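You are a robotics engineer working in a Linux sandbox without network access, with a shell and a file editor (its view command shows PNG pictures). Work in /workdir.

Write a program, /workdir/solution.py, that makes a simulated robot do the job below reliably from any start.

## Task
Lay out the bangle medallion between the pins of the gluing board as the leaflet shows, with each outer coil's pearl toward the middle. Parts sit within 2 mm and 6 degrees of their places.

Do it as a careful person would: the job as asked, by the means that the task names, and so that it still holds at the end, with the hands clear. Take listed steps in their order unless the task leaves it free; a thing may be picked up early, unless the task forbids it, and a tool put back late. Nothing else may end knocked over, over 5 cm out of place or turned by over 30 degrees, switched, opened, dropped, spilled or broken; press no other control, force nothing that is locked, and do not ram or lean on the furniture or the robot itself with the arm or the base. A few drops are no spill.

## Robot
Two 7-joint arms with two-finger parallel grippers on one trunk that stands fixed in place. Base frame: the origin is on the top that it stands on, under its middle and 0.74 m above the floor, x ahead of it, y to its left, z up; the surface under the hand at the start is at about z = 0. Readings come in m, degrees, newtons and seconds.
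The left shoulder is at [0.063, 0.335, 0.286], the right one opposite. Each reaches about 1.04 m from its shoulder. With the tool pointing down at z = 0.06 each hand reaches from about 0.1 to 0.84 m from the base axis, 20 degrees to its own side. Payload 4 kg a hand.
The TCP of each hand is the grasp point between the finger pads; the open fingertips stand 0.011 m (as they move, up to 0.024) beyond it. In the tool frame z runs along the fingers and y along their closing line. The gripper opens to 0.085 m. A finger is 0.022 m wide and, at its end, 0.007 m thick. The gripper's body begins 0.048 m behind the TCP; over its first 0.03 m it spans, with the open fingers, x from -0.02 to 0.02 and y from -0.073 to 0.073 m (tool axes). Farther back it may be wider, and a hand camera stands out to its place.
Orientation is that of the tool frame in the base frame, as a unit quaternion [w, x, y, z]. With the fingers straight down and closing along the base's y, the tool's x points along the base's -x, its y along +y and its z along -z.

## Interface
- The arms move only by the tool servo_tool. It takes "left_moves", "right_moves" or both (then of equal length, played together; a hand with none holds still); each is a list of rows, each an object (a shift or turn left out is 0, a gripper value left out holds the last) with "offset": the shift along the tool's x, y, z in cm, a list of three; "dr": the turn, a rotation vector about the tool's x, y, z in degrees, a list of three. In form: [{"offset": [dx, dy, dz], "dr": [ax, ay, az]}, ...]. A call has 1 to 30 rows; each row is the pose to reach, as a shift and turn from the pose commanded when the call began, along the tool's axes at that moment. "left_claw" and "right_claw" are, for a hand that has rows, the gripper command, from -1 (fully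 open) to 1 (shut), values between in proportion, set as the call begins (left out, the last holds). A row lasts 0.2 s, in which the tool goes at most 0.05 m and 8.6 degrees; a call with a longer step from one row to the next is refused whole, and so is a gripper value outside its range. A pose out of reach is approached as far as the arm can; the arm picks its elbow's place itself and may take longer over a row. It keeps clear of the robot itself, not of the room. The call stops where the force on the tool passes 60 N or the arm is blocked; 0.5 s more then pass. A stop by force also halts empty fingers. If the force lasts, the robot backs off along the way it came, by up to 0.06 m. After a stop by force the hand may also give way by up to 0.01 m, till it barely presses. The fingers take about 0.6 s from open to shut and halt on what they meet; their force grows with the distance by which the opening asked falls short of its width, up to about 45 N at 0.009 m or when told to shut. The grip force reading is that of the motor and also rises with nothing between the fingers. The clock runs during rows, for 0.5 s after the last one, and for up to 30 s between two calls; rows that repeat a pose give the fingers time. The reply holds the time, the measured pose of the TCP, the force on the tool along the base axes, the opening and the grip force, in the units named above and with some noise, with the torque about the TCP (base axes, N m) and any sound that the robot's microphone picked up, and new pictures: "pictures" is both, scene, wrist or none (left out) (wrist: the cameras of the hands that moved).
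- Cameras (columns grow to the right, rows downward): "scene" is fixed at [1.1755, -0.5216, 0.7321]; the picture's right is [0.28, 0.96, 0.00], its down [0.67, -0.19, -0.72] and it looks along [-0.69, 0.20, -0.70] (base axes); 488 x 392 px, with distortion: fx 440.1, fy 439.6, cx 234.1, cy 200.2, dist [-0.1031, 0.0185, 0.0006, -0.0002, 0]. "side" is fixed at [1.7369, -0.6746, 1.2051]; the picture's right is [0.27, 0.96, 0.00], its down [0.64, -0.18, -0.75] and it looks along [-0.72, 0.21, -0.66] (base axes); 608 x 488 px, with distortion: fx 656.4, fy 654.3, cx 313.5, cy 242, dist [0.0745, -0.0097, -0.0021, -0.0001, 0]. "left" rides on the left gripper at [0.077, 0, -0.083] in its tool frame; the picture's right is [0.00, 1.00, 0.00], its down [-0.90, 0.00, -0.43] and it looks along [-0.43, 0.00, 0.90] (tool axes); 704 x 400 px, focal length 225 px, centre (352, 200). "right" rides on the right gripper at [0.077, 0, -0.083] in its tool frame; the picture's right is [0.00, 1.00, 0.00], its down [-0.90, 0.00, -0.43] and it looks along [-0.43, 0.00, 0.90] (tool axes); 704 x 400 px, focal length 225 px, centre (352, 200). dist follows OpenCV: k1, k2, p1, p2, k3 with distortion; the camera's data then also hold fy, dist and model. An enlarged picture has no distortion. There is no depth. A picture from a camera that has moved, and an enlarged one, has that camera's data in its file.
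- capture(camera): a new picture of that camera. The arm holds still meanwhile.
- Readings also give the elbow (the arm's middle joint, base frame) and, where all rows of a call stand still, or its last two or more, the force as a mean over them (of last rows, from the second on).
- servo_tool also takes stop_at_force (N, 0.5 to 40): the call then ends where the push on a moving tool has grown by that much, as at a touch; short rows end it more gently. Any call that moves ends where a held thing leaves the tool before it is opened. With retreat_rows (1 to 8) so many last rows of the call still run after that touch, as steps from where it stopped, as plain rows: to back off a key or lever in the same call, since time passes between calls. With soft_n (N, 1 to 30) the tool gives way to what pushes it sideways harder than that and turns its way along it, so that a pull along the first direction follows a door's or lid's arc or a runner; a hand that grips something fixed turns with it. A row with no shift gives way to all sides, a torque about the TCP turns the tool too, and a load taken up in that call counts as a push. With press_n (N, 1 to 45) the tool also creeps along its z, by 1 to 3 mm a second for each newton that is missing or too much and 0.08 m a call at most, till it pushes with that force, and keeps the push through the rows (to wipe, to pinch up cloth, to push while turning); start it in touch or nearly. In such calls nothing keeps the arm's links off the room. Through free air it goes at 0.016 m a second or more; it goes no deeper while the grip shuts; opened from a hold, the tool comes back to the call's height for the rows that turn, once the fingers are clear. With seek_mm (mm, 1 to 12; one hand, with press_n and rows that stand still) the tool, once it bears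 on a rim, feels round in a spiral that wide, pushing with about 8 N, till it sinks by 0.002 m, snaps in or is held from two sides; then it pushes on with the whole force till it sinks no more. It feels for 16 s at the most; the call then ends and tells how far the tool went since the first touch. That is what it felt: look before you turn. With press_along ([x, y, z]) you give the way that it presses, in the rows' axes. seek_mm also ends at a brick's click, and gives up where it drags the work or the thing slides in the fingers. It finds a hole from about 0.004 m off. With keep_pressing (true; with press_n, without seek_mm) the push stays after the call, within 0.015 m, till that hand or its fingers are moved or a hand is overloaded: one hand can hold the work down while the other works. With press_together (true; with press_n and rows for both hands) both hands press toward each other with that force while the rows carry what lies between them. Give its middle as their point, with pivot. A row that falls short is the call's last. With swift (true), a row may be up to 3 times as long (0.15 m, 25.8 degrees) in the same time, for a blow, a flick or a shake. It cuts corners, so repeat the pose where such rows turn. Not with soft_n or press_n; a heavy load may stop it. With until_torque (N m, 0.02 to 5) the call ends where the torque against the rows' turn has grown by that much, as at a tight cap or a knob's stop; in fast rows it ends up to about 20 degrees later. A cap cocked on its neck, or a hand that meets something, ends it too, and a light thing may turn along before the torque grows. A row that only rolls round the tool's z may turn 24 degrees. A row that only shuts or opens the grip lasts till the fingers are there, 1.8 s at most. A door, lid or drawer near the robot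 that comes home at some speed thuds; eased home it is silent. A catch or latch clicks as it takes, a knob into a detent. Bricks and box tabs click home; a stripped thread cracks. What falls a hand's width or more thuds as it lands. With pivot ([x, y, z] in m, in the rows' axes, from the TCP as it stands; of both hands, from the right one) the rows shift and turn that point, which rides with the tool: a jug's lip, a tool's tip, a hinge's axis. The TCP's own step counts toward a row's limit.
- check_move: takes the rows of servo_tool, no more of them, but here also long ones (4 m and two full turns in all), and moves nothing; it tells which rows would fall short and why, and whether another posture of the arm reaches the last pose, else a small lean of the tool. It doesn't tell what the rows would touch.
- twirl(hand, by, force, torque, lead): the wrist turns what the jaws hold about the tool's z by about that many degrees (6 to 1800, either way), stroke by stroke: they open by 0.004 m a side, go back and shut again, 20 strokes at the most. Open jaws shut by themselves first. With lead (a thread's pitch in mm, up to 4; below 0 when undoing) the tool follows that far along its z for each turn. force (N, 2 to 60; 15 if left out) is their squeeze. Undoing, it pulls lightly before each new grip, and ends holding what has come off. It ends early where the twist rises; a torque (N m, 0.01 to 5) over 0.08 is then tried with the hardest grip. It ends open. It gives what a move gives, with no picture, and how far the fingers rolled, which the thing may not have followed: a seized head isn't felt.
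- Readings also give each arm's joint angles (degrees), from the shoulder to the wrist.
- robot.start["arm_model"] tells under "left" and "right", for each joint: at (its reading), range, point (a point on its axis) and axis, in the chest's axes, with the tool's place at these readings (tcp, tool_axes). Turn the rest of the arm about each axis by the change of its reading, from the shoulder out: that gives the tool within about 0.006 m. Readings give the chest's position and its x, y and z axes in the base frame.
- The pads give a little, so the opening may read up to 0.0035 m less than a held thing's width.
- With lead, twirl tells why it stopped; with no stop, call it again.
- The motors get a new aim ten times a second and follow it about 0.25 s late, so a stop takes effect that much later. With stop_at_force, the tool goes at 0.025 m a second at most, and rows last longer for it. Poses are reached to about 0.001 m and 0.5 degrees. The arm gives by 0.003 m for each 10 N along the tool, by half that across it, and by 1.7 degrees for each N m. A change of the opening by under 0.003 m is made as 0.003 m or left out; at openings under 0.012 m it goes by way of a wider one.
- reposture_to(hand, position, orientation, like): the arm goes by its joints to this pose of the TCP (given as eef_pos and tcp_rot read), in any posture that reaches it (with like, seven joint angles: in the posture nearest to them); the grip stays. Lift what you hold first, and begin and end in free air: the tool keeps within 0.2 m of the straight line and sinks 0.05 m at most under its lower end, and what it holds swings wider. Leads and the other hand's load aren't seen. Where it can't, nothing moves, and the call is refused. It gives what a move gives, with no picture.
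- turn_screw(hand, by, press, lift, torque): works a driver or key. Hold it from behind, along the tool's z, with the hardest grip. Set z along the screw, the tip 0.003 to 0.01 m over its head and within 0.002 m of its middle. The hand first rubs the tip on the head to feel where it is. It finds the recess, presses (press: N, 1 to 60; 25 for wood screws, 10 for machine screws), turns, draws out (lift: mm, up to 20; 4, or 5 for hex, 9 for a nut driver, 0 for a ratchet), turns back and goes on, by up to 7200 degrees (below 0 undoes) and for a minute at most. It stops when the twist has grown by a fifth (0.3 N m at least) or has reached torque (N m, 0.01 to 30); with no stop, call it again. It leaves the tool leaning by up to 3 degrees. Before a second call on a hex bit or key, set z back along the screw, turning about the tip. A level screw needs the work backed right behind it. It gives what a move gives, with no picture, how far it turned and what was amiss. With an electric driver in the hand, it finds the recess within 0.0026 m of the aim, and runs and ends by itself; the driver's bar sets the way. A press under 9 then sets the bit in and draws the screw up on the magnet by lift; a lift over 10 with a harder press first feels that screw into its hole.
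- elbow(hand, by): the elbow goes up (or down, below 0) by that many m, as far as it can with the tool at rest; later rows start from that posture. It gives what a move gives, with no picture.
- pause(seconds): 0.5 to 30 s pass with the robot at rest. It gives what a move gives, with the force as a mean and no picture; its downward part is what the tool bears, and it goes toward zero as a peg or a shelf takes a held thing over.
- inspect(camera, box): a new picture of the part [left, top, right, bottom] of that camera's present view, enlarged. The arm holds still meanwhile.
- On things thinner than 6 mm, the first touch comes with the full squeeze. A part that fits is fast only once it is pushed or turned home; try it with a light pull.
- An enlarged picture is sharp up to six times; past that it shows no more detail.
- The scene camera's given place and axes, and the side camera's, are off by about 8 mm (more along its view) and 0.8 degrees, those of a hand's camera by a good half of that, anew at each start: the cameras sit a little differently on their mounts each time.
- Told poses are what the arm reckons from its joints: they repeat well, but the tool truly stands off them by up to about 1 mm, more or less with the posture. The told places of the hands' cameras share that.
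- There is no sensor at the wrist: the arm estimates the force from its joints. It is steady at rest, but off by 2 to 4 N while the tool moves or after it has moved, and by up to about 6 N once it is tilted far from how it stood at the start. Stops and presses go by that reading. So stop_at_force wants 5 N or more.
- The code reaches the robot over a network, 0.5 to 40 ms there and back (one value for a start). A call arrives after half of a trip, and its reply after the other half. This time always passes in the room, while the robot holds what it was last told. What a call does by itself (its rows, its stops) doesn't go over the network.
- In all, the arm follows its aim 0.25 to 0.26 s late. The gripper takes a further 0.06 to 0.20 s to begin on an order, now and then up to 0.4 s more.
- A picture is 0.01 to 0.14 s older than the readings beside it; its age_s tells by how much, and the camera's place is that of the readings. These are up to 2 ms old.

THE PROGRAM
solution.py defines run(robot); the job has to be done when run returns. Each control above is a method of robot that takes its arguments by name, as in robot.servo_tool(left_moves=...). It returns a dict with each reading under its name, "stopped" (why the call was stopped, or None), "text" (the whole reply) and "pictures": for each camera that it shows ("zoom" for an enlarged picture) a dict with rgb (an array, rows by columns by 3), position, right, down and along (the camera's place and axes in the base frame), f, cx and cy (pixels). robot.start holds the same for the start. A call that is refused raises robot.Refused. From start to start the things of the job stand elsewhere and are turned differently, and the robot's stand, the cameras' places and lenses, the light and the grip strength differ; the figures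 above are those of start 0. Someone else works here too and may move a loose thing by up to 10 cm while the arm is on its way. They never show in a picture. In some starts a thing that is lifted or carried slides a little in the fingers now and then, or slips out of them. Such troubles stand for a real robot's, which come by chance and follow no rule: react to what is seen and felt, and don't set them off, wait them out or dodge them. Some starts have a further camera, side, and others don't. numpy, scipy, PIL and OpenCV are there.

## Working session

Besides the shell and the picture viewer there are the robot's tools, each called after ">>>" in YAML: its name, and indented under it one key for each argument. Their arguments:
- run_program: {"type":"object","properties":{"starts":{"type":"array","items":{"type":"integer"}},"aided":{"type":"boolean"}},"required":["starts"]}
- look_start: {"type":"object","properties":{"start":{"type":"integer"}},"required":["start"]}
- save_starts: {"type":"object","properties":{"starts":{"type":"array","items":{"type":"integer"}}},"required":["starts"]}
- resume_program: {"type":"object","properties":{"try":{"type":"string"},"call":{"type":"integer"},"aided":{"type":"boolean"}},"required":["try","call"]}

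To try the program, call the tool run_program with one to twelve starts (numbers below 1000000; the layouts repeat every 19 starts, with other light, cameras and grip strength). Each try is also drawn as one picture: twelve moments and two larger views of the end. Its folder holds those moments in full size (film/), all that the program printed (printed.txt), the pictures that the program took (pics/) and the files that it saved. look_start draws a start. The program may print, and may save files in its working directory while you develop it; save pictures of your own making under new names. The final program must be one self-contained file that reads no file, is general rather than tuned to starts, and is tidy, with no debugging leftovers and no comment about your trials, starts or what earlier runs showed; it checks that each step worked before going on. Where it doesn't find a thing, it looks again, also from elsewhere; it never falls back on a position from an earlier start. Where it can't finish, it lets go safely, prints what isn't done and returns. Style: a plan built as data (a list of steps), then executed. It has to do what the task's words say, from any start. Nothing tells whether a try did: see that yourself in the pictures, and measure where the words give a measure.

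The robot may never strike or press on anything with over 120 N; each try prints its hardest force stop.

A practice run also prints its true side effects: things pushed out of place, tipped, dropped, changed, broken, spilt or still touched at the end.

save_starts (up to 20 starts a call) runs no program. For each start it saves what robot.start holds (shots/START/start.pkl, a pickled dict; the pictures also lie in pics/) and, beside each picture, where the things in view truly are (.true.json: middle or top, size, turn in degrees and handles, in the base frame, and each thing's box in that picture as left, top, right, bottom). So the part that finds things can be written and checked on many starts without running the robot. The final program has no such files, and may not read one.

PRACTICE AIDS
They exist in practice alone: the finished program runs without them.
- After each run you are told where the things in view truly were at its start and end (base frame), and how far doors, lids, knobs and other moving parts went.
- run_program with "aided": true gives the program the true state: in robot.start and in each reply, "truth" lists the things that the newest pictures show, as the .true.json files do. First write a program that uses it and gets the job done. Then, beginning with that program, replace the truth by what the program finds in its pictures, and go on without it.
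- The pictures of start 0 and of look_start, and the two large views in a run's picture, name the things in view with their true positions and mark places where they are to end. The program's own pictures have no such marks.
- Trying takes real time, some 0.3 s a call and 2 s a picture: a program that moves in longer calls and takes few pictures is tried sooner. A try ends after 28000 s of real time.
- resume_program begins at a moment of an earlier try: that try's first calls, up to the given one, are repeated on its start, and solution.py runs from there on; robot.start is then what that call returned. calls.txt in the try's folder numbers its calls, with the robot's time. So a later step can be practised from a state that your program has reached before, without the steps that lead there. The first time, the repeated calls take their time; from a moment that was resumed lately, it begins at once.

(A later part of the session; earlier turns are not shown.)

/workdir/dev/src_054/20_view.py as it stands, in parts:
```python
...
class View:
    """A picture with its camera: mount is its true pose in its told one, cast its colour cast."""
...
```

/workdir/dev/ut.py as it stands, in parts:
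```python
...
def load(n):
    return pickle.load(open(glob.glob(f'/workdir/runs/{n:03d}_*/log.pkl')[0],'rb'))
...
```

View /workdir/dev/a.png

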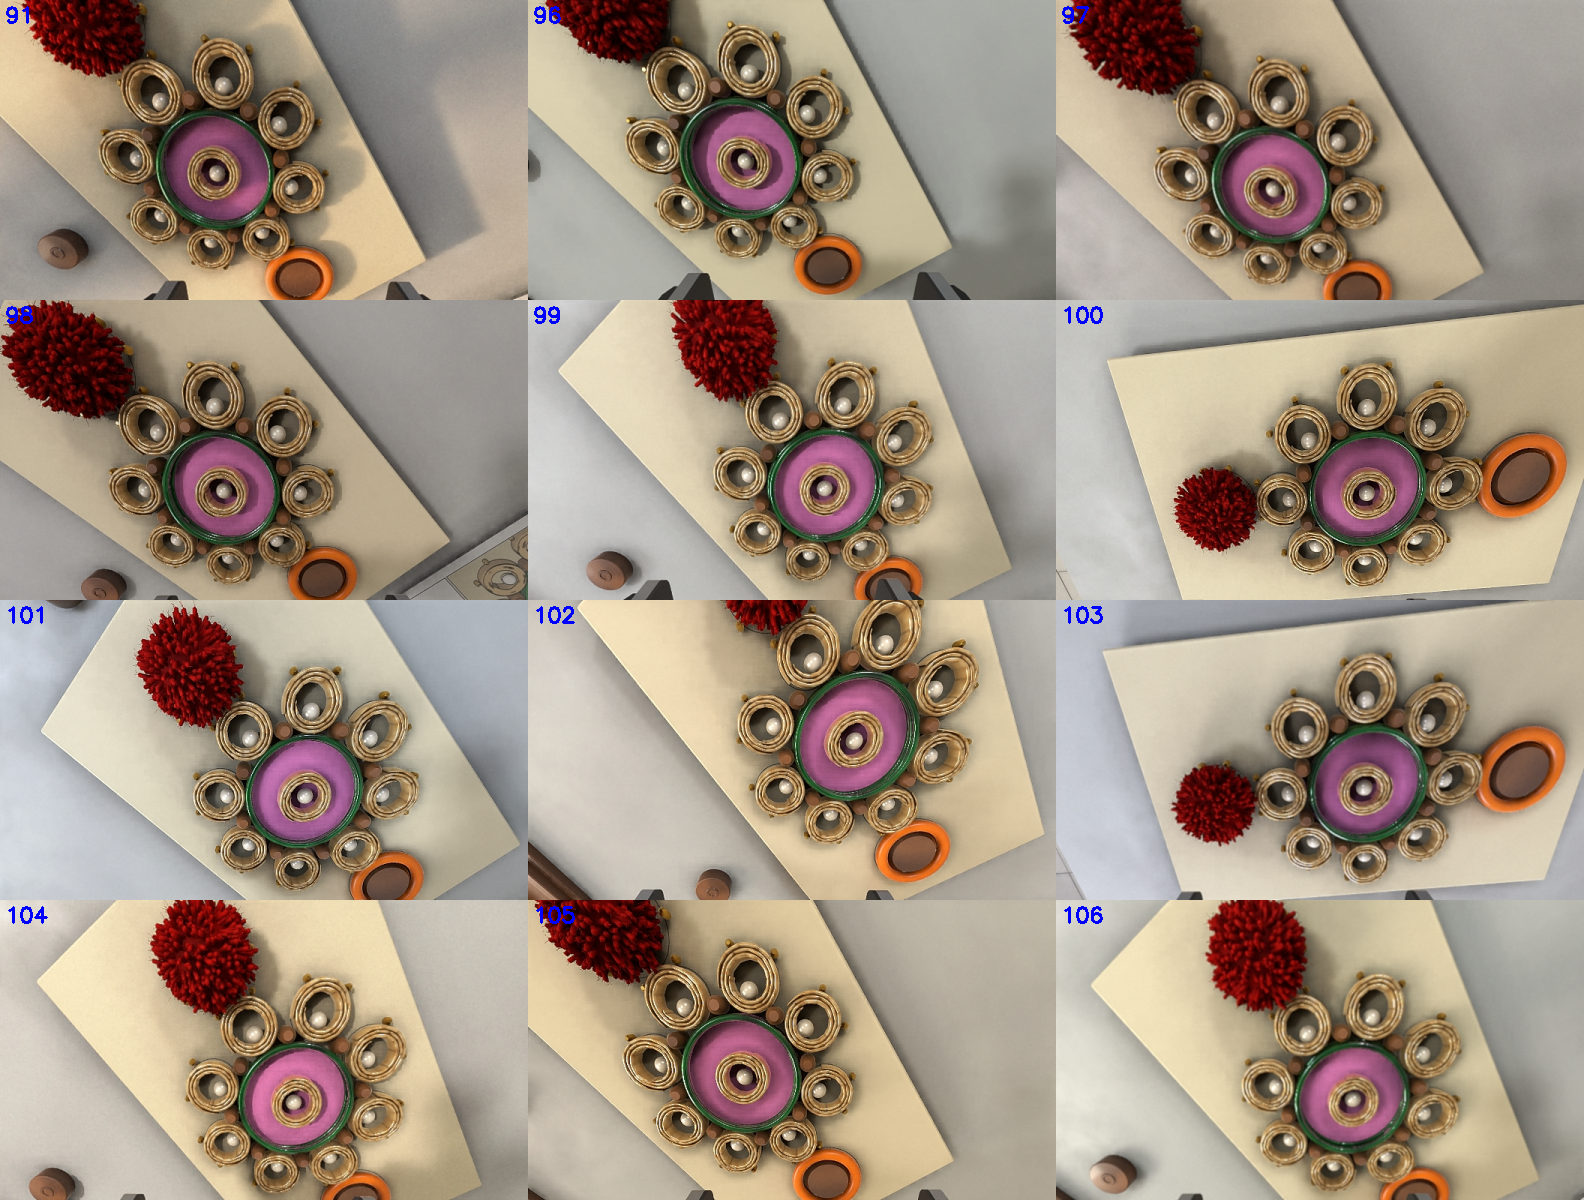

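View /workdir/dev/b.png

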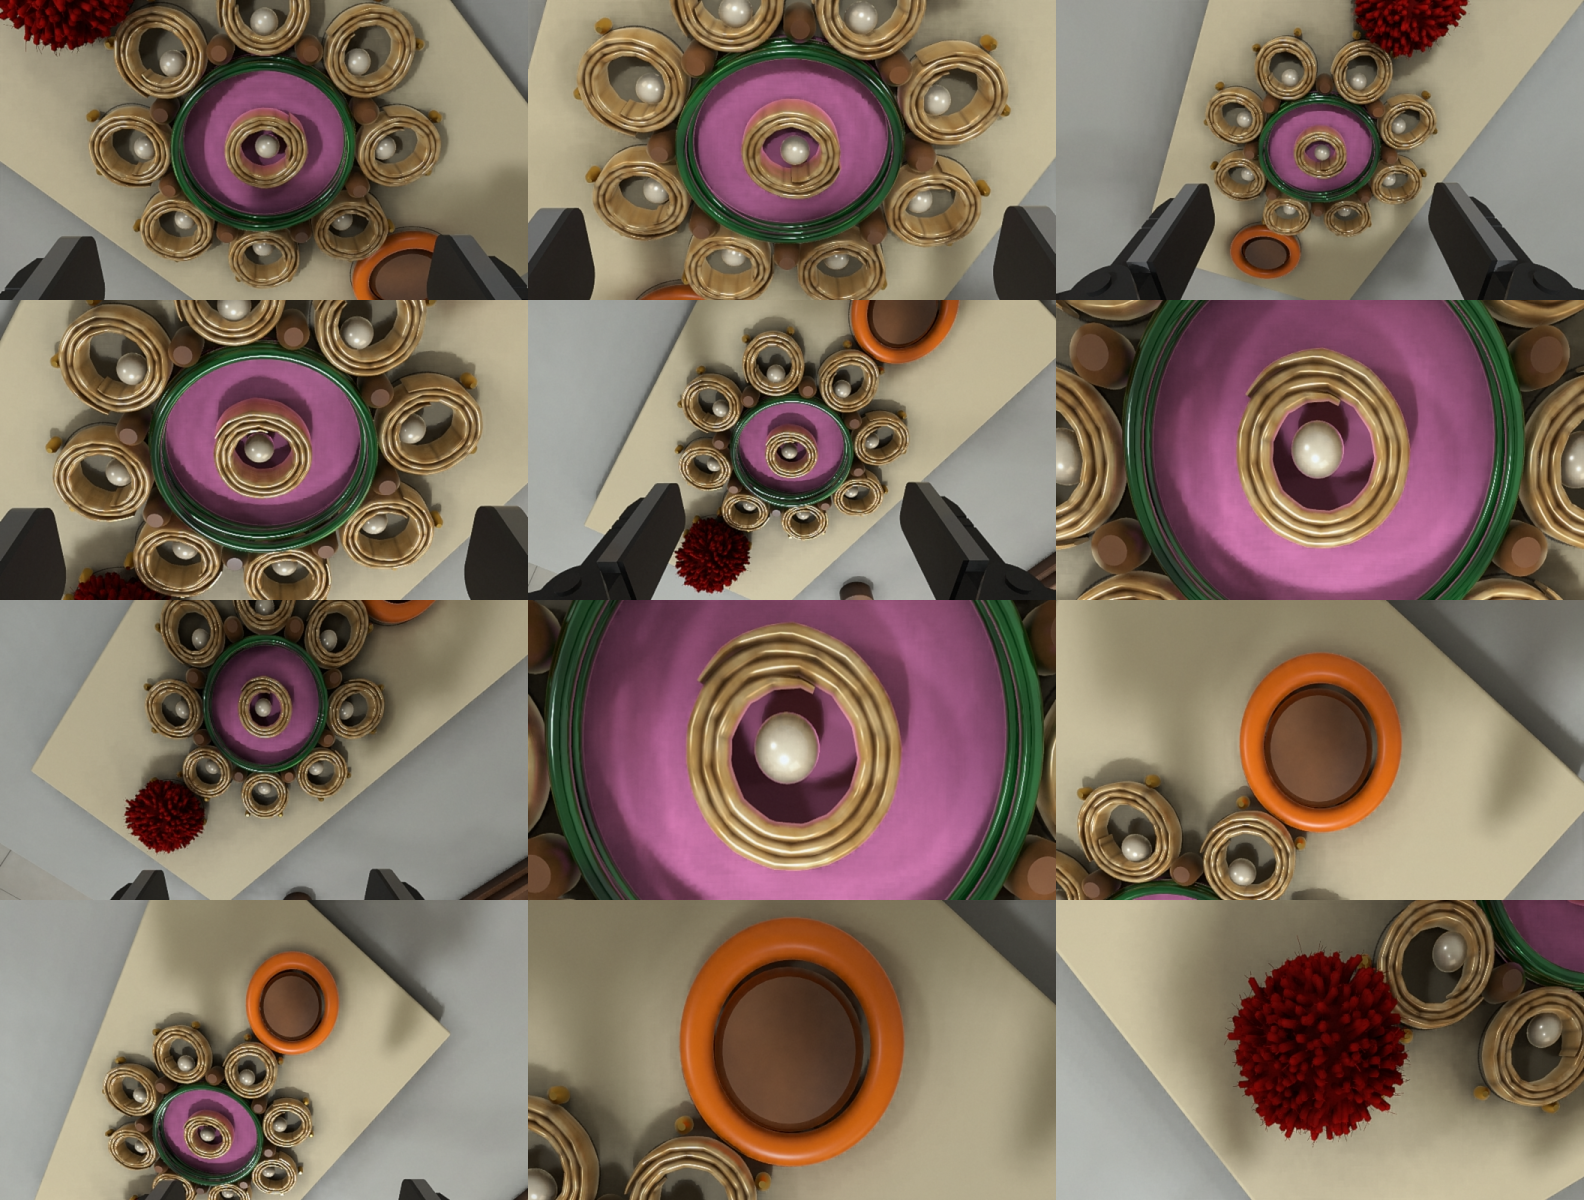

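>>> run_program:
  starts: [107,108,109,110,111,112,113,114,117,119,122,123]

```text
start 107: the program ran to its end; ended at 644 s after 633 calls; force stops 0; side effects: none; picture: runs/055_start107/film.png
truly, at the start (base frame, m): pink centre piece middle [0.517, -0.244, 0.006], turned 138.0 degrees; pearl coil middle [0.686, -0.434, 0.005], turned -24.0 degrees; pearl coil middle [0.731, -0.476, 0.005], turned 153.0 degrees; pearl coil middle [0.605, -0.515, 0.005], turned -144.0 degrees; pearl coil middle [0.699, -0.522, 0.005], turned 1.0 degrees; pearl coil middle [0.559, -0.551, 0.005], turned 72.0 degrees; pearl coil middle [0.615, -0.609, 0.005], turned -106.0 degrees; pearl coil middle [0.45, -0.641, 0.005], turned 172.0 degrees; pearl coil middle [0.561, -0.703, 0.005], turned 141.0 degrees; thin bangle middle [0.395, -0.183, 0.018], turned 132.0 degrees; thin bangle middle [0.323, -0.249, 0.018], turned 132.0 degrees; thin bangle middle [0.25, -0.315, 0.018], turned 132.0 degrees; loose pearl middle [0.46, -0.31, 0.017], turned 111.0 degrees; hanging ring middle [0.384, -0.328, 0.004], turned 38.0 degrees; tight pompom middle [0.335, -0.531, 0.017], turned 115.0 degrees; medallion leaflet middle [0.319, -0.728, 0.133], turned 137.0 degrees
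truly, at the end (base frame, m): pink centre piece middle [0.496, -0.451, 0.024], turned 116.0 degrees; pearl coil middle [0.545, -0.451, 0.023], turned -1.0 degrees; pearl coil middle [0.462, -0.416, 0.023], turned 134.0 degrees; pearl coil middle [0.496, -0.5, 0.023], turned -90.0 degrees; pearl coil middle [0.532, -0.416, 0.023], turned 45.0 degrees; pearl coil middle [0.462, -0.485, 0.023], turned -136.0 degrees; pearl coil middle [0.531, -0.486, 0.023], turned -43.0 degrees; pearl coil middle [0.497, -0.402, 0.023], turned 89.0 degrees; pearl coil middle [0.448, -0.451, 0.023], turned -179.0 degrees; thin bangle middle [0.497, -0.45, 0.027], turned 96.0 degrees; thin bangle middle [0.496, -0.45, 0.021], turned 103.0 degrees; thin bangle middle [0.497, -0.45, 0.024], turned 120.0 degrees; loose pearl middle [0.497, -0.451, 0.024], turned 96.0 degrees; hanging ring middle [0.434, -0.514, 0.022], turned 7.0 degrees; tight pompom middle [0.556, -0.39, 0.035], turned 155.0 degrees; gluing board middle [0.497, -0.451, 0.016], turned 135.0 degrees
bangle 1: it doesn't lie on its seat yet.
bangle 3: it doesn't lie on its seat yet.
pompom: it doesn't lie on its seat yet.
pompom: it doesn't lie on its seat yet.
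pompom: it doesn't lie on its seat yet.
The medallion is laid out.

start 108: the program ran to its end; ended at 615 s after 578 calls; force stops 0; side effects: none; picture: runs/055_start108/film.png
truly, at the start (base frame, m): pink centre piece middle [0.438, -0.264, 0.006], turned -53.0 degrees; pearl coil middle [0.701, -0.418, 0.005], turned -41.0 degrees; pearl coil middle [0.757, -0.529, 0.005], turned 163.0 degrees; pearl coil middle [0.67, -0.485, 0.005], turned -152.0 degrees; pearl coil middle [0.626, -0.516, 0.005], turned -37.0 degrees; pearl coil middle [0.562, -0.559, 0.005], turned 61.0 degrees; pearl coil middle [0.67, -0.581, 0.005], turned -88.0 degrees; pearl coil middle [0.614, -0.618, 0.005], turned 123.0 degrees; pearl coil middle [0.525, -0.664, 0.005], turned 21.0 degrees; thin bangle middle [0.375, -0.196, 0.018], turned 133.0 degrees; thin bangle middle [0.303, -0.263, 0.018], turned 133.0 degrees; thin bangle middle [0.232, -0.33, 0.018], turned 133.0 degrees; loose pearl middle [0.387, -0.344, 0.017], turned 141.0 degrees; hanging ring middle [0.611, -0.302, 0.004], turned 98.0 degrees; tight pompom middle [0.268, -0.422, 0.017], turned 110.0 degrees; medallion leaflet middle [0.22, -0.64, 0.133], turned 131.0 degrees
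truly, at the end (base frame, m): pink centre piece middle [0.496, -0.451, 0.024], turned -76.0 degrees; pearl coil middle [0.546, -0.451, 0.023], turned 2.0 degrees; pearl coil middle [0.448, -0.451, 0.023], turned -180.0 degrees; pearl coil middle [0.531, -0.486, 0.023], turned -45.0 degrees; pearl coil middle [0.497, -0.5, 0.023], turned -87.0 degrees; pearl coil middle [0.462, -0.486, 0.023], turned -137.0 degrees; pearl coil middle [0.531, -0.416, 0.023], turned 45.0 degrees; pearl coil middle [0.497, -0.401, 0.023], turned 89.0 degrees; pearl coil middle [0.461, -0.417, 0.023], turned 136.0 degrees; thin bangle middle [0.497, -0.45, 0.024], turned 96.0 degrees; thin bangle middle [0.496, -0.452, 0.021], turned 103.0 degrees; thin bangle middle [0.497, -0.451, 0.028], turned 110.0 degrees; loose pearl middle [0.497, -0.451, 0.024], turned 123.0 degrees; hanging ring middle [0.434, -0.513, 0.022], turned 114.0 degrees; tight pompom middle [0.557, -0.39, 0.035], turned 134.0 degrees; gluing board middle [0.497, -0.451, 0.016], turned 135.0 degrees
bangle 1: it doesn't lie on its seat yet.
bangle 2: it doesn't lie on its seat yet.
pearl: it doesn't lie on its seat yet.
The medallion is laid out.

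start 109: the program ran to its end; ended at 549 s after 532 calls; force stops 0; side effects: none; picture: runs/055_start109/film.png
truly, at the start (base frame, m): pink centre piece middle [0.478, -0.255, 0.006], turned -59.0 degrees; pearl coil middle [0.705, -0.438, 0.005], turned -35.0 degrees; pearl coil middle [0.685, -0.622, 0.005], turned -158.0 degrees; pearl coil middle [0.619, -0.527, 0.005], turned -145.0 degrees; pearl coil middle [0.705, -0.516, 0.005], turned -29.0 degrees; pearl coil middle [0.565, -0.551, 0.005], turned 79.0 degrees; pearl coil middle [0.637, -0.585, 0.005], turned -84.0 degrees; pearl coil middle [0.488, -0.649, 0.005], turned 121.0 degrees; pearl coil middle [0.418, -0.624, 0.005], turned 21.0 degrees; thin bangle middle [0.342, -0.232, 0.018], turned 139.0 degrees; thin bangle middle [0.277, -0.306, 0.018], turned 139.0 degrees; thin bangle middle [0.213, -0.38, 0.018], turned 139.0 degrees; loose pearl middle [0.445, -0.339, 0.017], turned 135.0 degrees; hanging ring middle [0.37, -0.362, 0.004], turned 43.0 degrees; tight pompom middle [0.325, -0.53, 0.017], turned 144.0 degrees; gluing board middle [0.497, -0.451, 0.016], turned 135.0 degrees
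truly, at the end (base frame, m): pink centre piece middle [0.496, -0.451, 0.024], turned -87.0 degrees; pearl coil middle [0.545, -0.451, 0.023], turned 1.0 degrees; pearl coil middle [0.447, -0.451, 0.023], turned -179.0 degrees; pearl coil middle [0.496, -0.5, 0.023], turned -92.0 degrees; pearl coil middle [0.531, -0.417, 0.023], turned 46.0 degrees; pearl coil middle [0.462, -0.486, 0.023], turned -138.0 degrees; pearl coil middle [0.531, -0.485, 0.023], turned -43.0 degrees; pearl coil middle [0.462, -0.416, 0.023], turned 133.0 degrees; pearl coil middle [0.497, -0.402, 0.023], turned 91.0 degrees; thin bangle middle [0.496, -0.451, 0.024], turned 100.0 degrees; thin bangle middle [0.496, -0.451, 0.021], turned 110.0 degrees; thin bangle middle [0.496, -0.451, 0.027], turned 139.0 degrees; loose pearl middle [0.496, -0.451, 0.024], turned 120.0 degrees; hanging ring middle [0.434, -0.513, 0.022], turned 21.0 degrees; tight pompom middle [0.557, -0.391, 0.035], turned -178.0 degrees; gluing board middle [0.497, -0.451, 0.016], turned 135.0 degrees
bangle 1: it doesn't lie on its seat yet.
The medallion is laid out.

start 110: the program ran to its end; ended at 947 s after 959 calls; force stops 0; side effects: none; picture: runs/055_start110/film.png
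truly, at the start (base frame, m): pink centre piece middle [0.473, -0.239, 0.006], turned 173.0 degrees; pearl coil middle [0.662, -0.471, 0.005], turned -61.0 degrees; pearl coil middle [0.741, -0.49, 0.005], turned -166.0 degrees; pearl coil middle [0.626, -0.512, 0.005], turned -122.0 degrees; pearl coil middle [0.717, -0.55, 0.005], turned 6.0 degrees; pearl coil middle [0.574, -0.549, 0.005], turned 84.0 degrees; pearl coil middle [0.646, -0.595, 0.005], turned -110.0 degrees; pearl coil middle [0.526, -0.593, 0.005], turned 118.0 degrees; pearl coil middle [0.588, -0.689, 0.005], turned 28.0 degrees; thin bangle middle [0.373, -0.186, 0.018], turned 138.0 degrees; thin bangle middle [0.307, -0.259, 0.018], turned 138.0 degrees; thin bangle middle [0.241, -0.332, 0.018], turned 138.0 degrees; loose pearl middle [0.417, -0.342, 0.017], turned 131.0 degrees; hanging ring middle [0.31, -0.396, 0.004], turned 135.0 degrees; tight pompom middle [0.219, -0.45, 0.017], turned -161.0 degrees; medallion leaflet middle [0.325, -0.711, 0.133], turned 131.0 degrees
truly, at the end (base frame, m): pink centre piece middle [0.507, -0.427, 0.024], turned 142.0 degrees; pearl coil middle [0.556, -0.428, 0.023], turned -1.0 degrees; pearl coil middle [0.507, -0.378, 0.023], turned 91.0 degrees; pearl coil middle [0.542, -0.461, 0.024], turned -45.0 degrees; pearl coil middle [0.471, -0.393, 0.023], turned 137.0 degrees; pearl coil middle [0.506, -0.477, 0.023], turned -90.0 degrees; pearl coil middle [0.542, -0.392, 0.023], turned 45.0 degrees; pearl coil middle [0.471, -0.462, 0.023], turned -137.0 degrees; pearl coil middle [0.457, -0.428, 0.023], turned -178.0 degrees; thin bangle middle [0.505, -0.428, 0.029], turned 99.0 degrees; thin bangle middle [0.506, -0.427, 0.021],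 turned 92.0 degrees; thin bangle middle [0.507, -0.426, 0.024], turned 122.0 degrees; loose pearl middle [0.506, -0.428, 0.024], turned 124.0 degrees; hanging ring middle [0.444, -0.489, 0.022], turned 132.0 degrees; tight pompom middle [0.568, -0.367, 0.035], turned -122.0 degrees; gluing board middle [0.507, -0.427, 0.016], turned 135.0 degrees
bangle 1: it doesn't lie on its seat yet.
bangle 3: it doesn't lie on its seat yet.
bangle 3: it doesn't lie on its seat yet.
bangle 3: it doesn't lie on its seat yet.
bangle 3: it doesn't lie on its seat yet.
bangle 3: it doesn't lie on its seat yet.
bangle 3: it doesn't lie on its seat yet.
bangle 3: it doesn't lie on its seat yet.
bangle 3: it doesn't lie on its seat yet.
bangle 3: it doesn't lie on its seat yet.
bangle 3: it doesn't lie on its seat yet.
hanging ring: it doesn't lie on its seat yet.
coil 3: it isn't to be seen in the fingers.
coil 3: it is no longer where it was.
Not done, or not seen to be: bangle 3.

start 111: the program ran to its end; ended at 538 s after 520 calls; force stops 0; side effects: none; picture: runs/055_start111/film.png
truly, at the start (base frame, m): pink centre piece middle [0.507, -0.24, 0.006], turned 144.0 degrees; pearl coil middle [0.7, -0.413, 0.005], turned -72.0 degrees; pearl coil middle [0.74, -0.483, 0.005], turned 176.0 degrees; pearl coil middle [0.63, -0.503, 0.005], turned -142.0 degrees; pearl coil middle [0.684, -0.55, 0.005], turned -27.0 degrees; pearl coil middle [0.584, -0.558, 0.005], turned 48.0 degrees; pearl coil middle [0.635, -0.604, 0.005], turned -100.0 degrees; pearl coil middle [0.497, -0.634, 0.005], turned 159.0 degrees; pearl coil middle [0.56, -0.616, 0.005], turned 21.0 degrees; thin bangle middle [0.385, -0.196, 0.018], turned 131.0 degrees; thin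 bangle middle [0.311, -0.261, 0.018], turned 131.0 degrees; thin bangle middle [0.238, -0.326, 0.018], turned 131.0 degrees; loose pearl middle [0.375, -0.298, 0.017], turned 136.0 degrees; hanging ring middle [0.401, -0.358, 0.004], turned -160.0 degrees; tight pompom middle [0.422, -0.267, 0.017], turned 40.0 degrees; gluing board middle [0.496, -0.451, 0.016], turned 135.0 degrees
truly, at the end (base frame, m): pink centre piece middle [0.496, -0.451, 0.024], turned 122.0 degrees; pearl coil middle [0.545, -0.451, 0.023], turned 0.0 degrees; pearl coil middle [0.447, -0.451, 0.023], turned 179.0 degrees; pearl coil middle [0.496, -0.501, 0.023], turned -92.0 degrees; pearl coil middle [0.53, -0.417, 0.023], turned 47.0 degrees; pearl coil middle [0.461, -0.486, 0.023], turned -136.0 degrees; pearl coil middle [0.461, -0.416, 0.023], turned 134.0 degrees; pearl coil middle [0.496, -0.402, 0.023], turned 89.0 degrees; pearl coil middle [0.531, -0.486, 0.023], turned -47.0 degrees; thin bangle middle [0.496, -0.452, 0.024], turned 93.0 degrees; thin bangle middle [0.496, -0.452, 0.021], turned 94.0 degrees; thin bangle middle [0.496, -0.451, 0.027], turned 107.0 degrees; loose pearl middle [0.497, -0.452, 0.024], turned 114.0 degrees; hanging ring middle [0.433, -0.515, 0.022], turned 179.0 degrees; tight pompom middle [0.557, -0.391, 0.035], turned 28.0 degrees; gluing board middle [0.496, -0.451, 0.016], turned 135.0 degrees
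bangle 3: it doesn't lie on its seat yet.
The medallion is laid out.

start 112: the program ran to its end; ended at 635 s after 613 calls; force stops 0; side effects: none; picture: runs/055_start112/film.png
truly, at the start (base frame, m): pink centre piece middle [0.574, -0.249, 0.006], turned -141.0 degrees; pearl coil middle [0.695, -0.412, 0.005], turned -20.0 degrees; pearl coil middle [0.748, -0.526, 0.005], turned 145.0 degrees; pearl coil middle [0.621, -0.532, 0.005], turned -139.0 degrees; pearl coil middle [0.687, -0.514, 0.005], turned -20.0 degrees; pearl coil middle [0.561, -0.56, 0.005], turned 70.0 degrees; pearl coil middle [0.506, -0.665, 0.005], turned -101.0 degrees; pearl coil middle [0.525, -0.597, 0.005], turned 147.0 degrees; pearl coil middle [0.647, -0.58, 0.005], turned 46.0 degrees; thin bangle middle [0.417, -0.195, 0.018], turned 134.0 degrees; thin bangle middle [0.346, -0.263, 0.018], turned 134.0 degrees; thin bangle middle [0.275, -0.33, 0.018], turned 134.0 degrees; loose pearl middle [0.445, -0.253, 0.017], turned 44.0 degrees; hanging ring middle [0.332, -0.167, 0.004], turned -59.0 degrees; tight pompom middle [0.313, -0.427, 0.017], turned 123.0 degrees; medallion leaflet middle [0.34, -0.743, 0.133], turned 128.0 degrees
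truly, at the end (base frame, m): pink centre piece middle [0.496, -0.451, 0.024], turned -162.0 degrees; pearl coil middle [0.531, -0.416, 0.023], turned 44.0 degrees; pearl coil middle [0.447, -0.451, 0.023], turned -180.0 degrees; pearl coil middle [0.531, -0.486, 0.023], turned -45.0 degrees; pearl coil middle [0.546, -0.452, 0.023], turned 0.0 degrees; pearl coil middle [0.461, -0.486, 0.023], turned -136.0 degrees; pearl coil middle [0.462, -0.416, 0.023], turned 136.0 degrees; pearl coil middle [0.496, -0.501, 0.023], turned -89.0 degrees; pearl coil middle [0.496, -0.402, 0.023], turned 92.0 degrees; thin bangle middle [0.497, -0.45, 0.027], turned 96.0 degrees; thin bangle middle [0.496, -0.452, 0.021], turned 102.0 degrees; thin bangle middle [0.497, -0.451, 0.024], turned 132.0 degrees; loose pearl middle [0.497, -0.452, 0.024], turned 22.0 degrees; hanging ring middle [0.433, -0.515, 0.022], turned -119.0 degrees; tight pompom middle [0.556, -0.39, 0.035], turned 154.0 degrees; gluing board middle [0.496, -0.451, 0.016], turned 135.0 degrees
bangle 2: it doesn't lie on its seat yet.
bangle 3: it doesn't lie on its seat yet.
pompom: it doesn't lie on its seat yet.
The medallion is laid out.

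start 113: the program ran to its end; ended at 596 s after 550 calls; force stops 0; side effects: none; picture: runs/055_start113/film.png
truly, at the start (base frame, m): pink centre piece middle [0.306, 0.448, 0.006], turned -119.0 degrees; pearl coil middle [0.404, 0.621, 0.005], turned 23.0 degrees; pearl coil middle [0.532, 0.678, 0.005], turned -133.0 degrees; pearl coil middle [0.536, 0.587, 0.005], turned -40.0 degrees; pearl coil middle [0.601, 0.669, 0.005], turned 47.0 degrees; pearl coil middle [0.501, 0.627, 0.005], turned -165.0 degrees; pearl coil middle [0.6, 0.557, 0.005], turned -16.0 degrees; pearl coil middle [0.668, 0.484, 0.005], turned -135.0 degrees; pearl coil middle [0.672, 0.566, 0.005], turned 97.0 degrees; thin bangle middle [0.237, 0.339, 0.018], turned -134.0 degrees; thin bangle middle [0.307, 0.271, 0.018], turned -134.0 degrees; thin bangle middle [0.377, 0.202, 0.018], turned -134.0 degrees; loose pearl middle [0.323, 0.351, 0.017], turned -162.0 degrees; hanging ring middle [0.39, 0.379, 0.004], turned -51.0 degrees; tight pompom middle [0.461, 0.247, 0.017], turned -20.0 degrees; gluing board middle [0.487, 0.461, 0.016], turned -135.0 degrees
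truly, at the end (base frame, m): pink centre piece middle [0.486, 0.461, 0.024], turned -126.0 degrees; pearl coil middle [0.486, 0.51, 0.023], turned 88.0 degrees; pearl coil middle [0.451, 0.495, 0.023], turned 135.0 degrees; pearl coil middle [0.536, 0.461, 0.023], turned 4.0 degrees; pearl coil middle [0.486, 0.412, 0.023], turned -89.0 degrees; pearl coil middle [0.522, 0.495, 0.023], turned 46.0 degrees; pearl coil middle [0.521, 0.427, 0.023], turned -45.0 degrees; pearl coil middle [0.437, 0.461, 0.023], turned 179.0 degrees; pearl coil middle [0.451, 0.426, 0.023], turned -136.0 degrees; thin bangle middle [0.487, 0.461, 0.024], turned -113.0 degrees; thin bangle middle [0.487, 0.462, 0.021], turned -104.0 degrees; thin bangle middle [0.486, 0.462, 0.027], turned -97.0 degrees; loose pearl middle [0.486, 0.462, 0.024], turned -155.0 degrees; hanging ring middle [0.549, 0.398, 0.022], turned -26.0 degrees; tight pompom middle [0.426, 0.521, 0.035], turned 19.0 degrees; gluing board middle [0.487, 0.461, 0.016], turned -135.0 degrees
bangle 1: it doesn't lie on its seat yet.
bangle 2: it doesn't lie on its seat yet.
bangle 3: it doesn't lie on its seat yet.
The medallion is laid out.

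start 114: the program ran to its end; ended at 776 s after 715 calls; force stops 0; side effects: none; picture: runs/055_start114/film.png
truly, at the start (base frame, m): pink centre piece middle [0.549, -0.249, 0.006], turned -138.0 degrees; pearl coil middle [0.689, -0.446, 0.005], turned -61.0 degrees; pearl coil middle [0.734, -0.521, 0.005], turned 164.0 degrees; pearl coil middle [0.627, -0.505, 0.005], turned -111.0 degrees; pearl coil middle [0.676, -0.568, 0.005], turned -42.0 degrees; pearl coil middle [0.57, -0.546, 0.005], turned 76.0 degrees; pearl coil middle [0.6, -0.595, 0.005], turned -76.0 degrees; pearl coil middle [0.532, -0.61, 0.005], turned 139.0 degrees; pearl coil middle [0.667, -0.643, 0.005], turned 58.0 degrees; thin bangle middle [0.416, -0.162, 0.018], turned 138.0 degrees; thin bangle middle [0.35, -0.234, 0.018], turned 138.0 degrees; thin bangle middle [0.284, -0.306, 0.018], turned 138.0 degrees; hanging ring middle [0.372, -0.367, 0.004], turned 129.0 degrees; tight pompom middle [0.156, -0.417, 0.017], turned -93.0 degrees; medallion leaflet middle [0.321, -0.633, 0.133], turned 134.0 degrees; bangle rest middle [0.35, -0.234, 0.008], turned 138.0 degrees
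truly, at the end (base frame, m): pink centre piece middle [0.496, -0.45, 0.024], turned -161.0 degrees; pearl coil middle [0.546, -0.451, 0.023], turned 2.0 degrees; pearl coil middle [0.462, -0.416, 0.023], turned 134.0 degrees; pearl coil middle [0.532, -0.486, 0.023], turned -43.0 degrees; pearl coil middle [0.497, -0.402, 0.023], turned 93.0 degrees; pearl coil middle [0.462, -0.485, 0.023], turned -135.0 degrees; pearl coil middle [0.531, -0.416, 0.023], turned 47.0 degrees; pearl coil middle [0.496, -0.5, 0.023], turned -89.0 degrees; pearl coil middle [0.448, -0.451, 0.023], turned 180.0 degrees; thin bangle middle [0.497, -0.45, 0.027], turned 99.0 degrees; thin bangle middle [0.496, -0.45, 0.024], turned 100.0 degrees; thin bangle middle [0.497, -0.45, 0.021], turned 106.0 degrees; loose pearl middle [0.497, -0.451, 0.024], turned 147.0 degrees; hanging ring middle [0.433, -0.514, 0.022], turned 107.0 degrees; tight pompom middle [0.558, -0.389, 0.035], turned -38.0 degrees; gluing board middle [0.497, -0.451, 0.016], turned 135.0 degrees
coil 3: it doesn't lie on its seat yet.
bangle 3: it doesn't lie on its seat yet.
pompom: there is no clear way.
pompom: it doesn't go down between the pins.
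pompom: the arm stopped short (stopped in row 5 (right hand): the held thing left the tool; the commanded pose is now the measured one).
pompom: it doesn't lie on its seat yet.
The medallion is laid out.

start 117: the program ran to its end; ended at 586 s after 538 calls; force stops 0; side effects: none; picture: runs/055_start117/film.png
truly, at the start (base frame, m): pink centre piece middle [0.46, -0.265, 0.006], turned 142.0 degrees; pearl coil middle [0.683, -0.399, 0.005], turned -59.0 degrees; pearl coil middle [0.717, -0.478, 0.005], turned -163.0 degrees; pearl coil middle [0.608, -0.502, 0.005], turned -153.0 degrees; pearl coil middle [0.651, -0.467, 0.005], turned -60.0 degrees; pearl coil middle [0.571, -0.575, 0.005], turned 91.0 degrees; pearl coil middle [0.683, -0.597, 0.005], turned -111.0 degrees; pearl coil middle [0.528, -0.621, 0.005], turned 153.0 degrees; pearl coil middle [0.658, -0.654, 0.005], turned 32.0 degrees; thin bangle middle [0.384, -0.176, 0.018], turned 135.0 degrees; thin bangle middle [0.315, -0.246, 0.018], turned 135.0 degrees; thin bangle middle [0.246, -0.315, 0.018], turned 135.0 degrees; loose pearl middle [0.413, -0.347, 0.017], turned 132.0 degrees; hanging ring middle [0.341, -0.418, 0.004], turned 139.0 degrees; tight pompom middle [0.581, -0.293, 0.017], turned -172.0 degrees; medallion leaflet middle [0.291, -0.598, 0.133], turned 133.0 degrees
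truly, at the end (base frame, m): pink centre piece middle [0.496, -0.451, 0.024], turned 120.0 degrees; pearl coil middle [0.531, -0.417, 0.023], turned 47.0 degrees; pearl coil middle [0.496, -0.402, 0.023], turned 90.0 degrees; pearl coil middle [0.531, -0.486, 0.023], turned -48.0 degrees; pearl coil middle [0.546, -0.452, 0.023], turned 3.0 degrees; pearl coil middle [0.462, -0.486, 0.023], turned -137.0 degrees; pearl coil middle [0.462, -0.416, 0.023], turned 135.0 degrees; pearl coil middle [0.496, -0.5, 0.023], turned -90.0 degrees; pearl coil middle [0.447, -0.451, 0.023], turned 179.0 degrees; thin bangle middle [0.496, -0.451, 0.027], turned 97.0 degrees; thin bangle middle [0.498, -0.452, 0.021], turned 100.0 degrees; thin bangle middle [0.497, -0.452, 0.024], turned 100.0 degrees; loose pearl middle [0.496, -0.452, 0.024], turned 117.0 degrees; hanging ring middle [0.433, -0.514, 0.022], turned 126.0 degrees; tight pompom middle [0.557, -0.39, 0.035], turned 174.0 degrees; gluing board middle [0.496, -0.451, 0.016], turned 135.0 degrees
bangle 2: it doesn't lie on its seat yet.
The medallion is laid out.

start 119: the program ran to its end; ended at 627 s after 607 calls; force stops 0; side effects: none; picture: runs/055_start119/film.png
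truly, at the start (base frame, m): pink centre piece middle [0.302, 0.409, 0.006], turned -66.0 degrees; pearl coil middle [0.509, 0.624, 0.005], turned 48.0 degrees; pearl coil middle [0.589, 0.66, 0.005], turned -70.0 degrees; pearl coil middle [0.537, 0.574, 0.005], turned -34.0 degrees; pearl coil middle [0.622, 0.613, 0.005], turned 44.0 degrees; pearl coil middle [0.605, 0.519, 0.005], turned 162.0 degrees; pearl coil middle [0.744, 0.447, 0.005], turned -34.0 degrees; pearl coil middle [0.663, 0.323, 0.005], turned -156.0 degrees; pearl coil middle [0.709, 0.505, 0.005], turned 130.0 degrees; thin bangle middle [0.287, 0.283, 0.018], turned -132.0 degrees; thin bangle middle [0.359, 0.217, 0.018], turned -132.0 degrees; thin bangle middle [0.431, 0.151, 0.018], turned -132.0 degrees; loose pearl middle [0.432, 0.317, 0.017], turned -129.0 degrees; hanging ring middle [0.439, 0.595, 0.004], turned -53.0 degrees; tight pompom middle [0.537, 0.211, 0.017], turned -80.0 degrees; gluing board middle [0.522, 0.426, 0.016], turned -135.0 degrees
truly, at the end (base frame, m): pink centre piece middle [0.521, 0.425, 0.024], turned -73.0 degrees; pearl coil middle [0.522, 0.475, 0.023], turned 93.0 degrees; pearl coil middle [0.521, 0.376, 0.023], turned -91.0 degrees; pearl coil middle [0.557, 0.46, 0.023], turned 45.0 degrees; pearl coil middle [0.487, 0.46, 0.023], turned 135.0 degrees; pearl coil middle [0.571, 0.426, 0.023], turned 1.0 degrees; pearl coil middle [0.487, 0.391, 0.024], turned -137.0 degrees; pearl coil middle [0.556, 0.39, 0.023], turned -47.0 degrees; pearl coil middle [0.473, 0.426, 0.024], turned 179.0 degrees; thin bangle middle [0.522, 0.425, 0.024], turned -102.0 degrees; thin bangle middle [0.522, 0.424, 0.021], turned -104.0 degrees; thin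 bangle middle [0.521, 0.425, 0.027], turned -94.0 degrees; loose pearl middle [0.521, 0.425, 0.024], turned -114.0 degrees; hanging ring middle [0.584, 0.362, 0.022], turned -83.0 degrees; tight pompom middle [0.461, 0.487, 0.035], turned -41.0 degrees; gluing board middle [0.522, 0.426, 0.016], turned -135.0 degrees
coil 2: it doesn't lie on its seat yet.
bangle 1: it doesn't lie on its seat yet.
bangle 2: it doesn't lie on its seat yet.
bangle 3: it doesn't lie on its seat yet.
The medallion is laid out.

start 122: the program ran to its end; ended at 705 s after 732 calls; force stops 0; side effects: none; picture: runs/055_start122/film.png
truly, at the start (base frame, m): pink centre piece middle [0.268, 0.479, 0.006], turned -44.0 degrees; pearl coil middle [0.509, 0.628, 0.005], turned 32.0 degrees; pearl coil middle [0.631, 0.688, 0.005], turned -110.0 degrees; pearl coil middle [0.544, 0.562, 0.005], turned -41.0 degrees; pearl coil middle [0.58, 0.602, 0.005], turned 79.0 degrees; pearl coil middle [0.591, 0.526, 0.005], turned 164.0 degrees; pearl coil middle [0.674, 0.616, 0.005], turned 13.0 degrees; pearl coil middle [0.692, 0.46, 0.005], turned -135.0 degrees; pearl coil middle [0.662, 0.532, 0.005], turned 133.0 degrees; thin bangle middle [0.257, 0.343, 0.018], turned -137.0 degrees; thin bangle middle [0.324, 0.271, 0.018], turned -137.0 degrees; thin bangle middle [0.391, 0.2, 0.018], turned -137.0 degrees; loose pearl middle [0.415, 0.348, 0.017], turned -127.0 degrees; hanging ring middle [0.377, 0.608, 0.004], turned 164.0 degrees; tight pompom middle [0.46, 0.278, 0.017], turned 56.0 degrees; gluing board middle [0.487, 0.461, 0.016], turned -135.0 degrees
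truly, at the end (base frame, m): pink centre piece middle [0.487, 0.461, 0.024], turned -57.0 degrees; pearl coil middle [0.486, 0.51, 0.023], turned 93.0 degrees; pearl coil middle [0.485, 0.411, 0.023], turned -88.0 degrees; pearl coil middle [0.535, 0.461, 0.023], turned -1.0 degrees; pearl coil middle [0.521, 0.496, 0.023], turned 45.0 degrees; pearl coil middle [0.52, 0.425, 0.023], turned -47.0 degrees; pearl coil middle [0.451, 0.426, 0.023], turned -136.0 degrees; pearl coil middle [0.437, 0.461, 0.023], turned -179.0 degrees; pearl coil middle [0.451, 0.495, 0.023], turned 135.0 degrees; thin bangle middle [0.487, 0.46, 0.024], turned -102.0 degrees; thin bangle middle [0.486, 0.461, 0.021], turned -109.0 degrees; thin bangle middle [0.487, 0.46, 0.027], turned -101.0 degrees; loose pearl middle [0.486, 0.462, 0.024], turned -112.0 degrees; hanging ring middle [0.549, 0.397, 0.022], turned 136.0 degrees; tight pompom middle [0.426, 0.521, 0.035], turned 94.0 degrees; gluing board middle [0.486, 0.461, 0.016], turned -135.0 degrees
coil 2: it doesn't lie on its seat yet.
coil 4: it doesn't lie on its seat yet.
bangle 2: it doesn't lie on its seat yet.
bangle 3: it doesn't lie on its seat yet.
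pompom: it doesn't lie on its seat yet.
pompom: it doesn't lie on its seat yet.
pompom: it doesn't lie on its seat yet.
The medallion is laid out.

start 123: the program ran to its end; ended at 612 s after 580 calls; force stops 0; side effects: none; picture: runs/055_start123/film.png
truly, at the start (base frame, m): pink centre piece middle [0.471, -0.237, 0.006], turned 37.0 degrees; pearl coil middle [0.711, -0.434, 0.005], turned -64.0 degrees; pearl coil middle [0.686, -0.504, 0.005], turned 141.0 degrees; pearl coil middle [0.619, -0.512, 0.005], turned -134.0 degrees; pearl coil middle [0.653, -0.556, 0.005], turned -34.0 degrees; pearl coil middle [0.565, -0.556, 0.005], turned 80.0 degrees; pearl coil middle [0.623, -0.604, 0.005], turned -85.0 degrees; pearl coil middle [0.488, -0.629, 0.005], turned 146.0 degrees; pearl coil middle [0.589, -0.697, 0.005], turned 4.0 degrees; thin bangle middle [0.391, -0.175, 0.018], turned 136.0 degrees; thin bangle middle [0.323, -0.246, 0.018], turned 136.0 degrees; thin bangle middle [0.255, -0.316, 0.018], turned 136.0 degrees; loose pearl middle [0.39, -0.29, 0.017], turned 123.0 degrees; hanging ring middle [0.179, -0.383, 0.004], turned -114.0 degrees; tight pompom middle [0.364, -0.393, 0.017], turned 126.0 degrees; medallion leaflet middle [0.278, -0.674, 0.133], turned 128.0 degrees
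truly, at the end (base frame, m): pink centre piece middle [0.497, -0.451, 0.024], turned 8.0 degrees; pearl coil middle [0.531, -0.416, 0.023], turned 45.0 degrees; pearl coil middle [0.546, -0.451, 0.023], turned 1.0 degrees; pearl coil middle [0.496, -0.5, 0.023], turned -89.0 degrees; pearl coil middle [0.531, -0.486, 0.023], turned -44.0 degrees; pearl coil middle [0.462, -0.486, 0.023], turned -137.0 degrees; pearl coil middle [0.462, -0.416, 0.023], turned 133.0 degrees; pearl coil middle [0.497, -0.402, 0.023], turned 89.0 degrees; pearl coil middle [0.447, -0.451, 0.023], turned -180.0 degrees; thin bangle middle [0.497, -0.452, 0.027], turned 98.0 degrees; thin bangle middle [0.497, -0.451, 0.021], turned 105.0 degrees; thin bangle middle [0.497, -0.451, 0.024], turned 113.0 degrees; loose pearl middle [0.497, -0.451, 0.024], turned 101.0 degrees; hanging ring middle [0.433, -0.514, 0.022], turned -130.0 degrees; tight pompom middle [0.557, -0.39, 0.035], turned 131.0 degrees; gluing board middle [0.497, -0.451, 0.016], turned 135.0 degrees
bangle 2: it doesn't lie on its seat yet.
The medallion is laid out.
```

```bash
cd /workdir/dev; cat > t104.py <<'E'
from env import *
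def pic(f):
    j=json.load(open(f[:-4]+'.json')); return View(dict(j,rgb=cv2.imread(f)[...,::-1]))
d='/workdir/runs/055_start110'
fs=sorted(glob.glob(d+'/pics/*.png'),key=lambda f:int(f.split('/')[-1].split('_')[0]))
T={int(l.split()[0]):float(l.split()[1]) for l in open(d+'/calls.txt') if l.split()[0].isdigit()}
out=[]
for f in fs[4:]:
    n=int(f.split('/')[-1].split('_')[0]); v=pic(f)
    if 'zoom' in f and T.get(n,0)>300: out.append('%d:%.0f:f%.0f'%(n,T.get(n,0),v.focal[0]))
print(' '.join(out[:135]))
E
python t104.py
```

```text
283:307:f390 284:307:f1109 287:311:f1114 290:315:f378 291:315:f1307 293:317:f846 297:321:f1352 306:332:f398 307:332:f1163 311:336:f1163 314:340:f390 315:340:f1341 317:343:f601 319:346:f781 326:353:f374 327:356:f603 331:361:f601 335:364:f749 336:366:f399 340:372:f749 341:372:f399 344:375:f610 346:376:f749 347:377:f398 351:379:f749 352:381:f399 354:385:f401 363:396:f753 364:396:f399 367:401:f749 368:402:f397 370:405:f898 372:408:f760 379:413:f364 380:414:f601 385:421:f588 395:431:f749 396:431:f400 401:436:f753 402:439:f401 404:442:f611 406:444:f787 412:449:f368 413:450:f606 422:459:f606 427:464:f753 428:466:f401 432:469:f753 433:472:f403 435:474:f611 437:475:f749 438:476:f401 442:480:f749 443:480:f402 445:486:f395 458:497:f749 459:498:f400 463:504:f749 464:504:f401 466:507:f611 468:510:f753 469:510:f403 472:512:f749 473:512:f403 475:515:f393 485:527:f749 486:527:f401 490:533:f749 491:533:f402 493:536:f615 495:538:f753 496:538:f403 499:541:f753 500:541:f403 502:544:f394 508:553:f749 509:554:f403 513:558:f749 514:559:f403 516:562:f611 518:562:f749 519:565:f402 522:569:f749 523:569:f401 525:571:f394 536:584:f749 537:584:f401 541:593:f749 542:593:f401 544:595:f610 546:598:f749 547:600:f402 550:603:f749 551:603:f400 553:607:f392 563:616:f753 564:616:f403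 569:623:f753 570:623:f403 572:625:f611 577:631:f401 580:636:f399 584:640:f402 587:642:f399 589:644:f610 591:646:f749 592:646:f402 596:652:f749 597:652:f403 599:654:f394 611:669:f753 612:669:f402 615:671:f749 616:672:f402 618:674:f611 620:676:f753 621:678:f401 624:681:f749 625:683:f402 628:685:f392 641:700:f749 642:701:f403 645:704:f749 646:704:f402 648:707:f611 650:710:f749 651:710:f401 654:713:f749 655:713:f402 657:717:f392 672:735:f749 673:737:f401 676:738:f749 677:740:f401 679:741:f611
```

```bash
cd /workdir/dev; python - <<'E'
import cv2,glob,numpy as np
def sheet(run,ns,out):
    L=[]
    for n in ns:
        f=[f for f in glob.glob(f'/workdir/runs/{run}/pics/*.png') if int(f.split('/')[-1].split('_')[0])==n][0]
        im=cv2.imread(f)[:,102:602].copy(); cv2.putText(im,str(n),(5,22),0,0.7,(255,0,0),2); L.append(im)
    cv2.imwrite(out,np.vstack([np.hstack(L[i:i+3]) for i in range(0,len(L),3)]))
sheet('055_start110',[395,401,427,432,458,463,541,645,676],'a.png')
E
```

```text
(no output)
```

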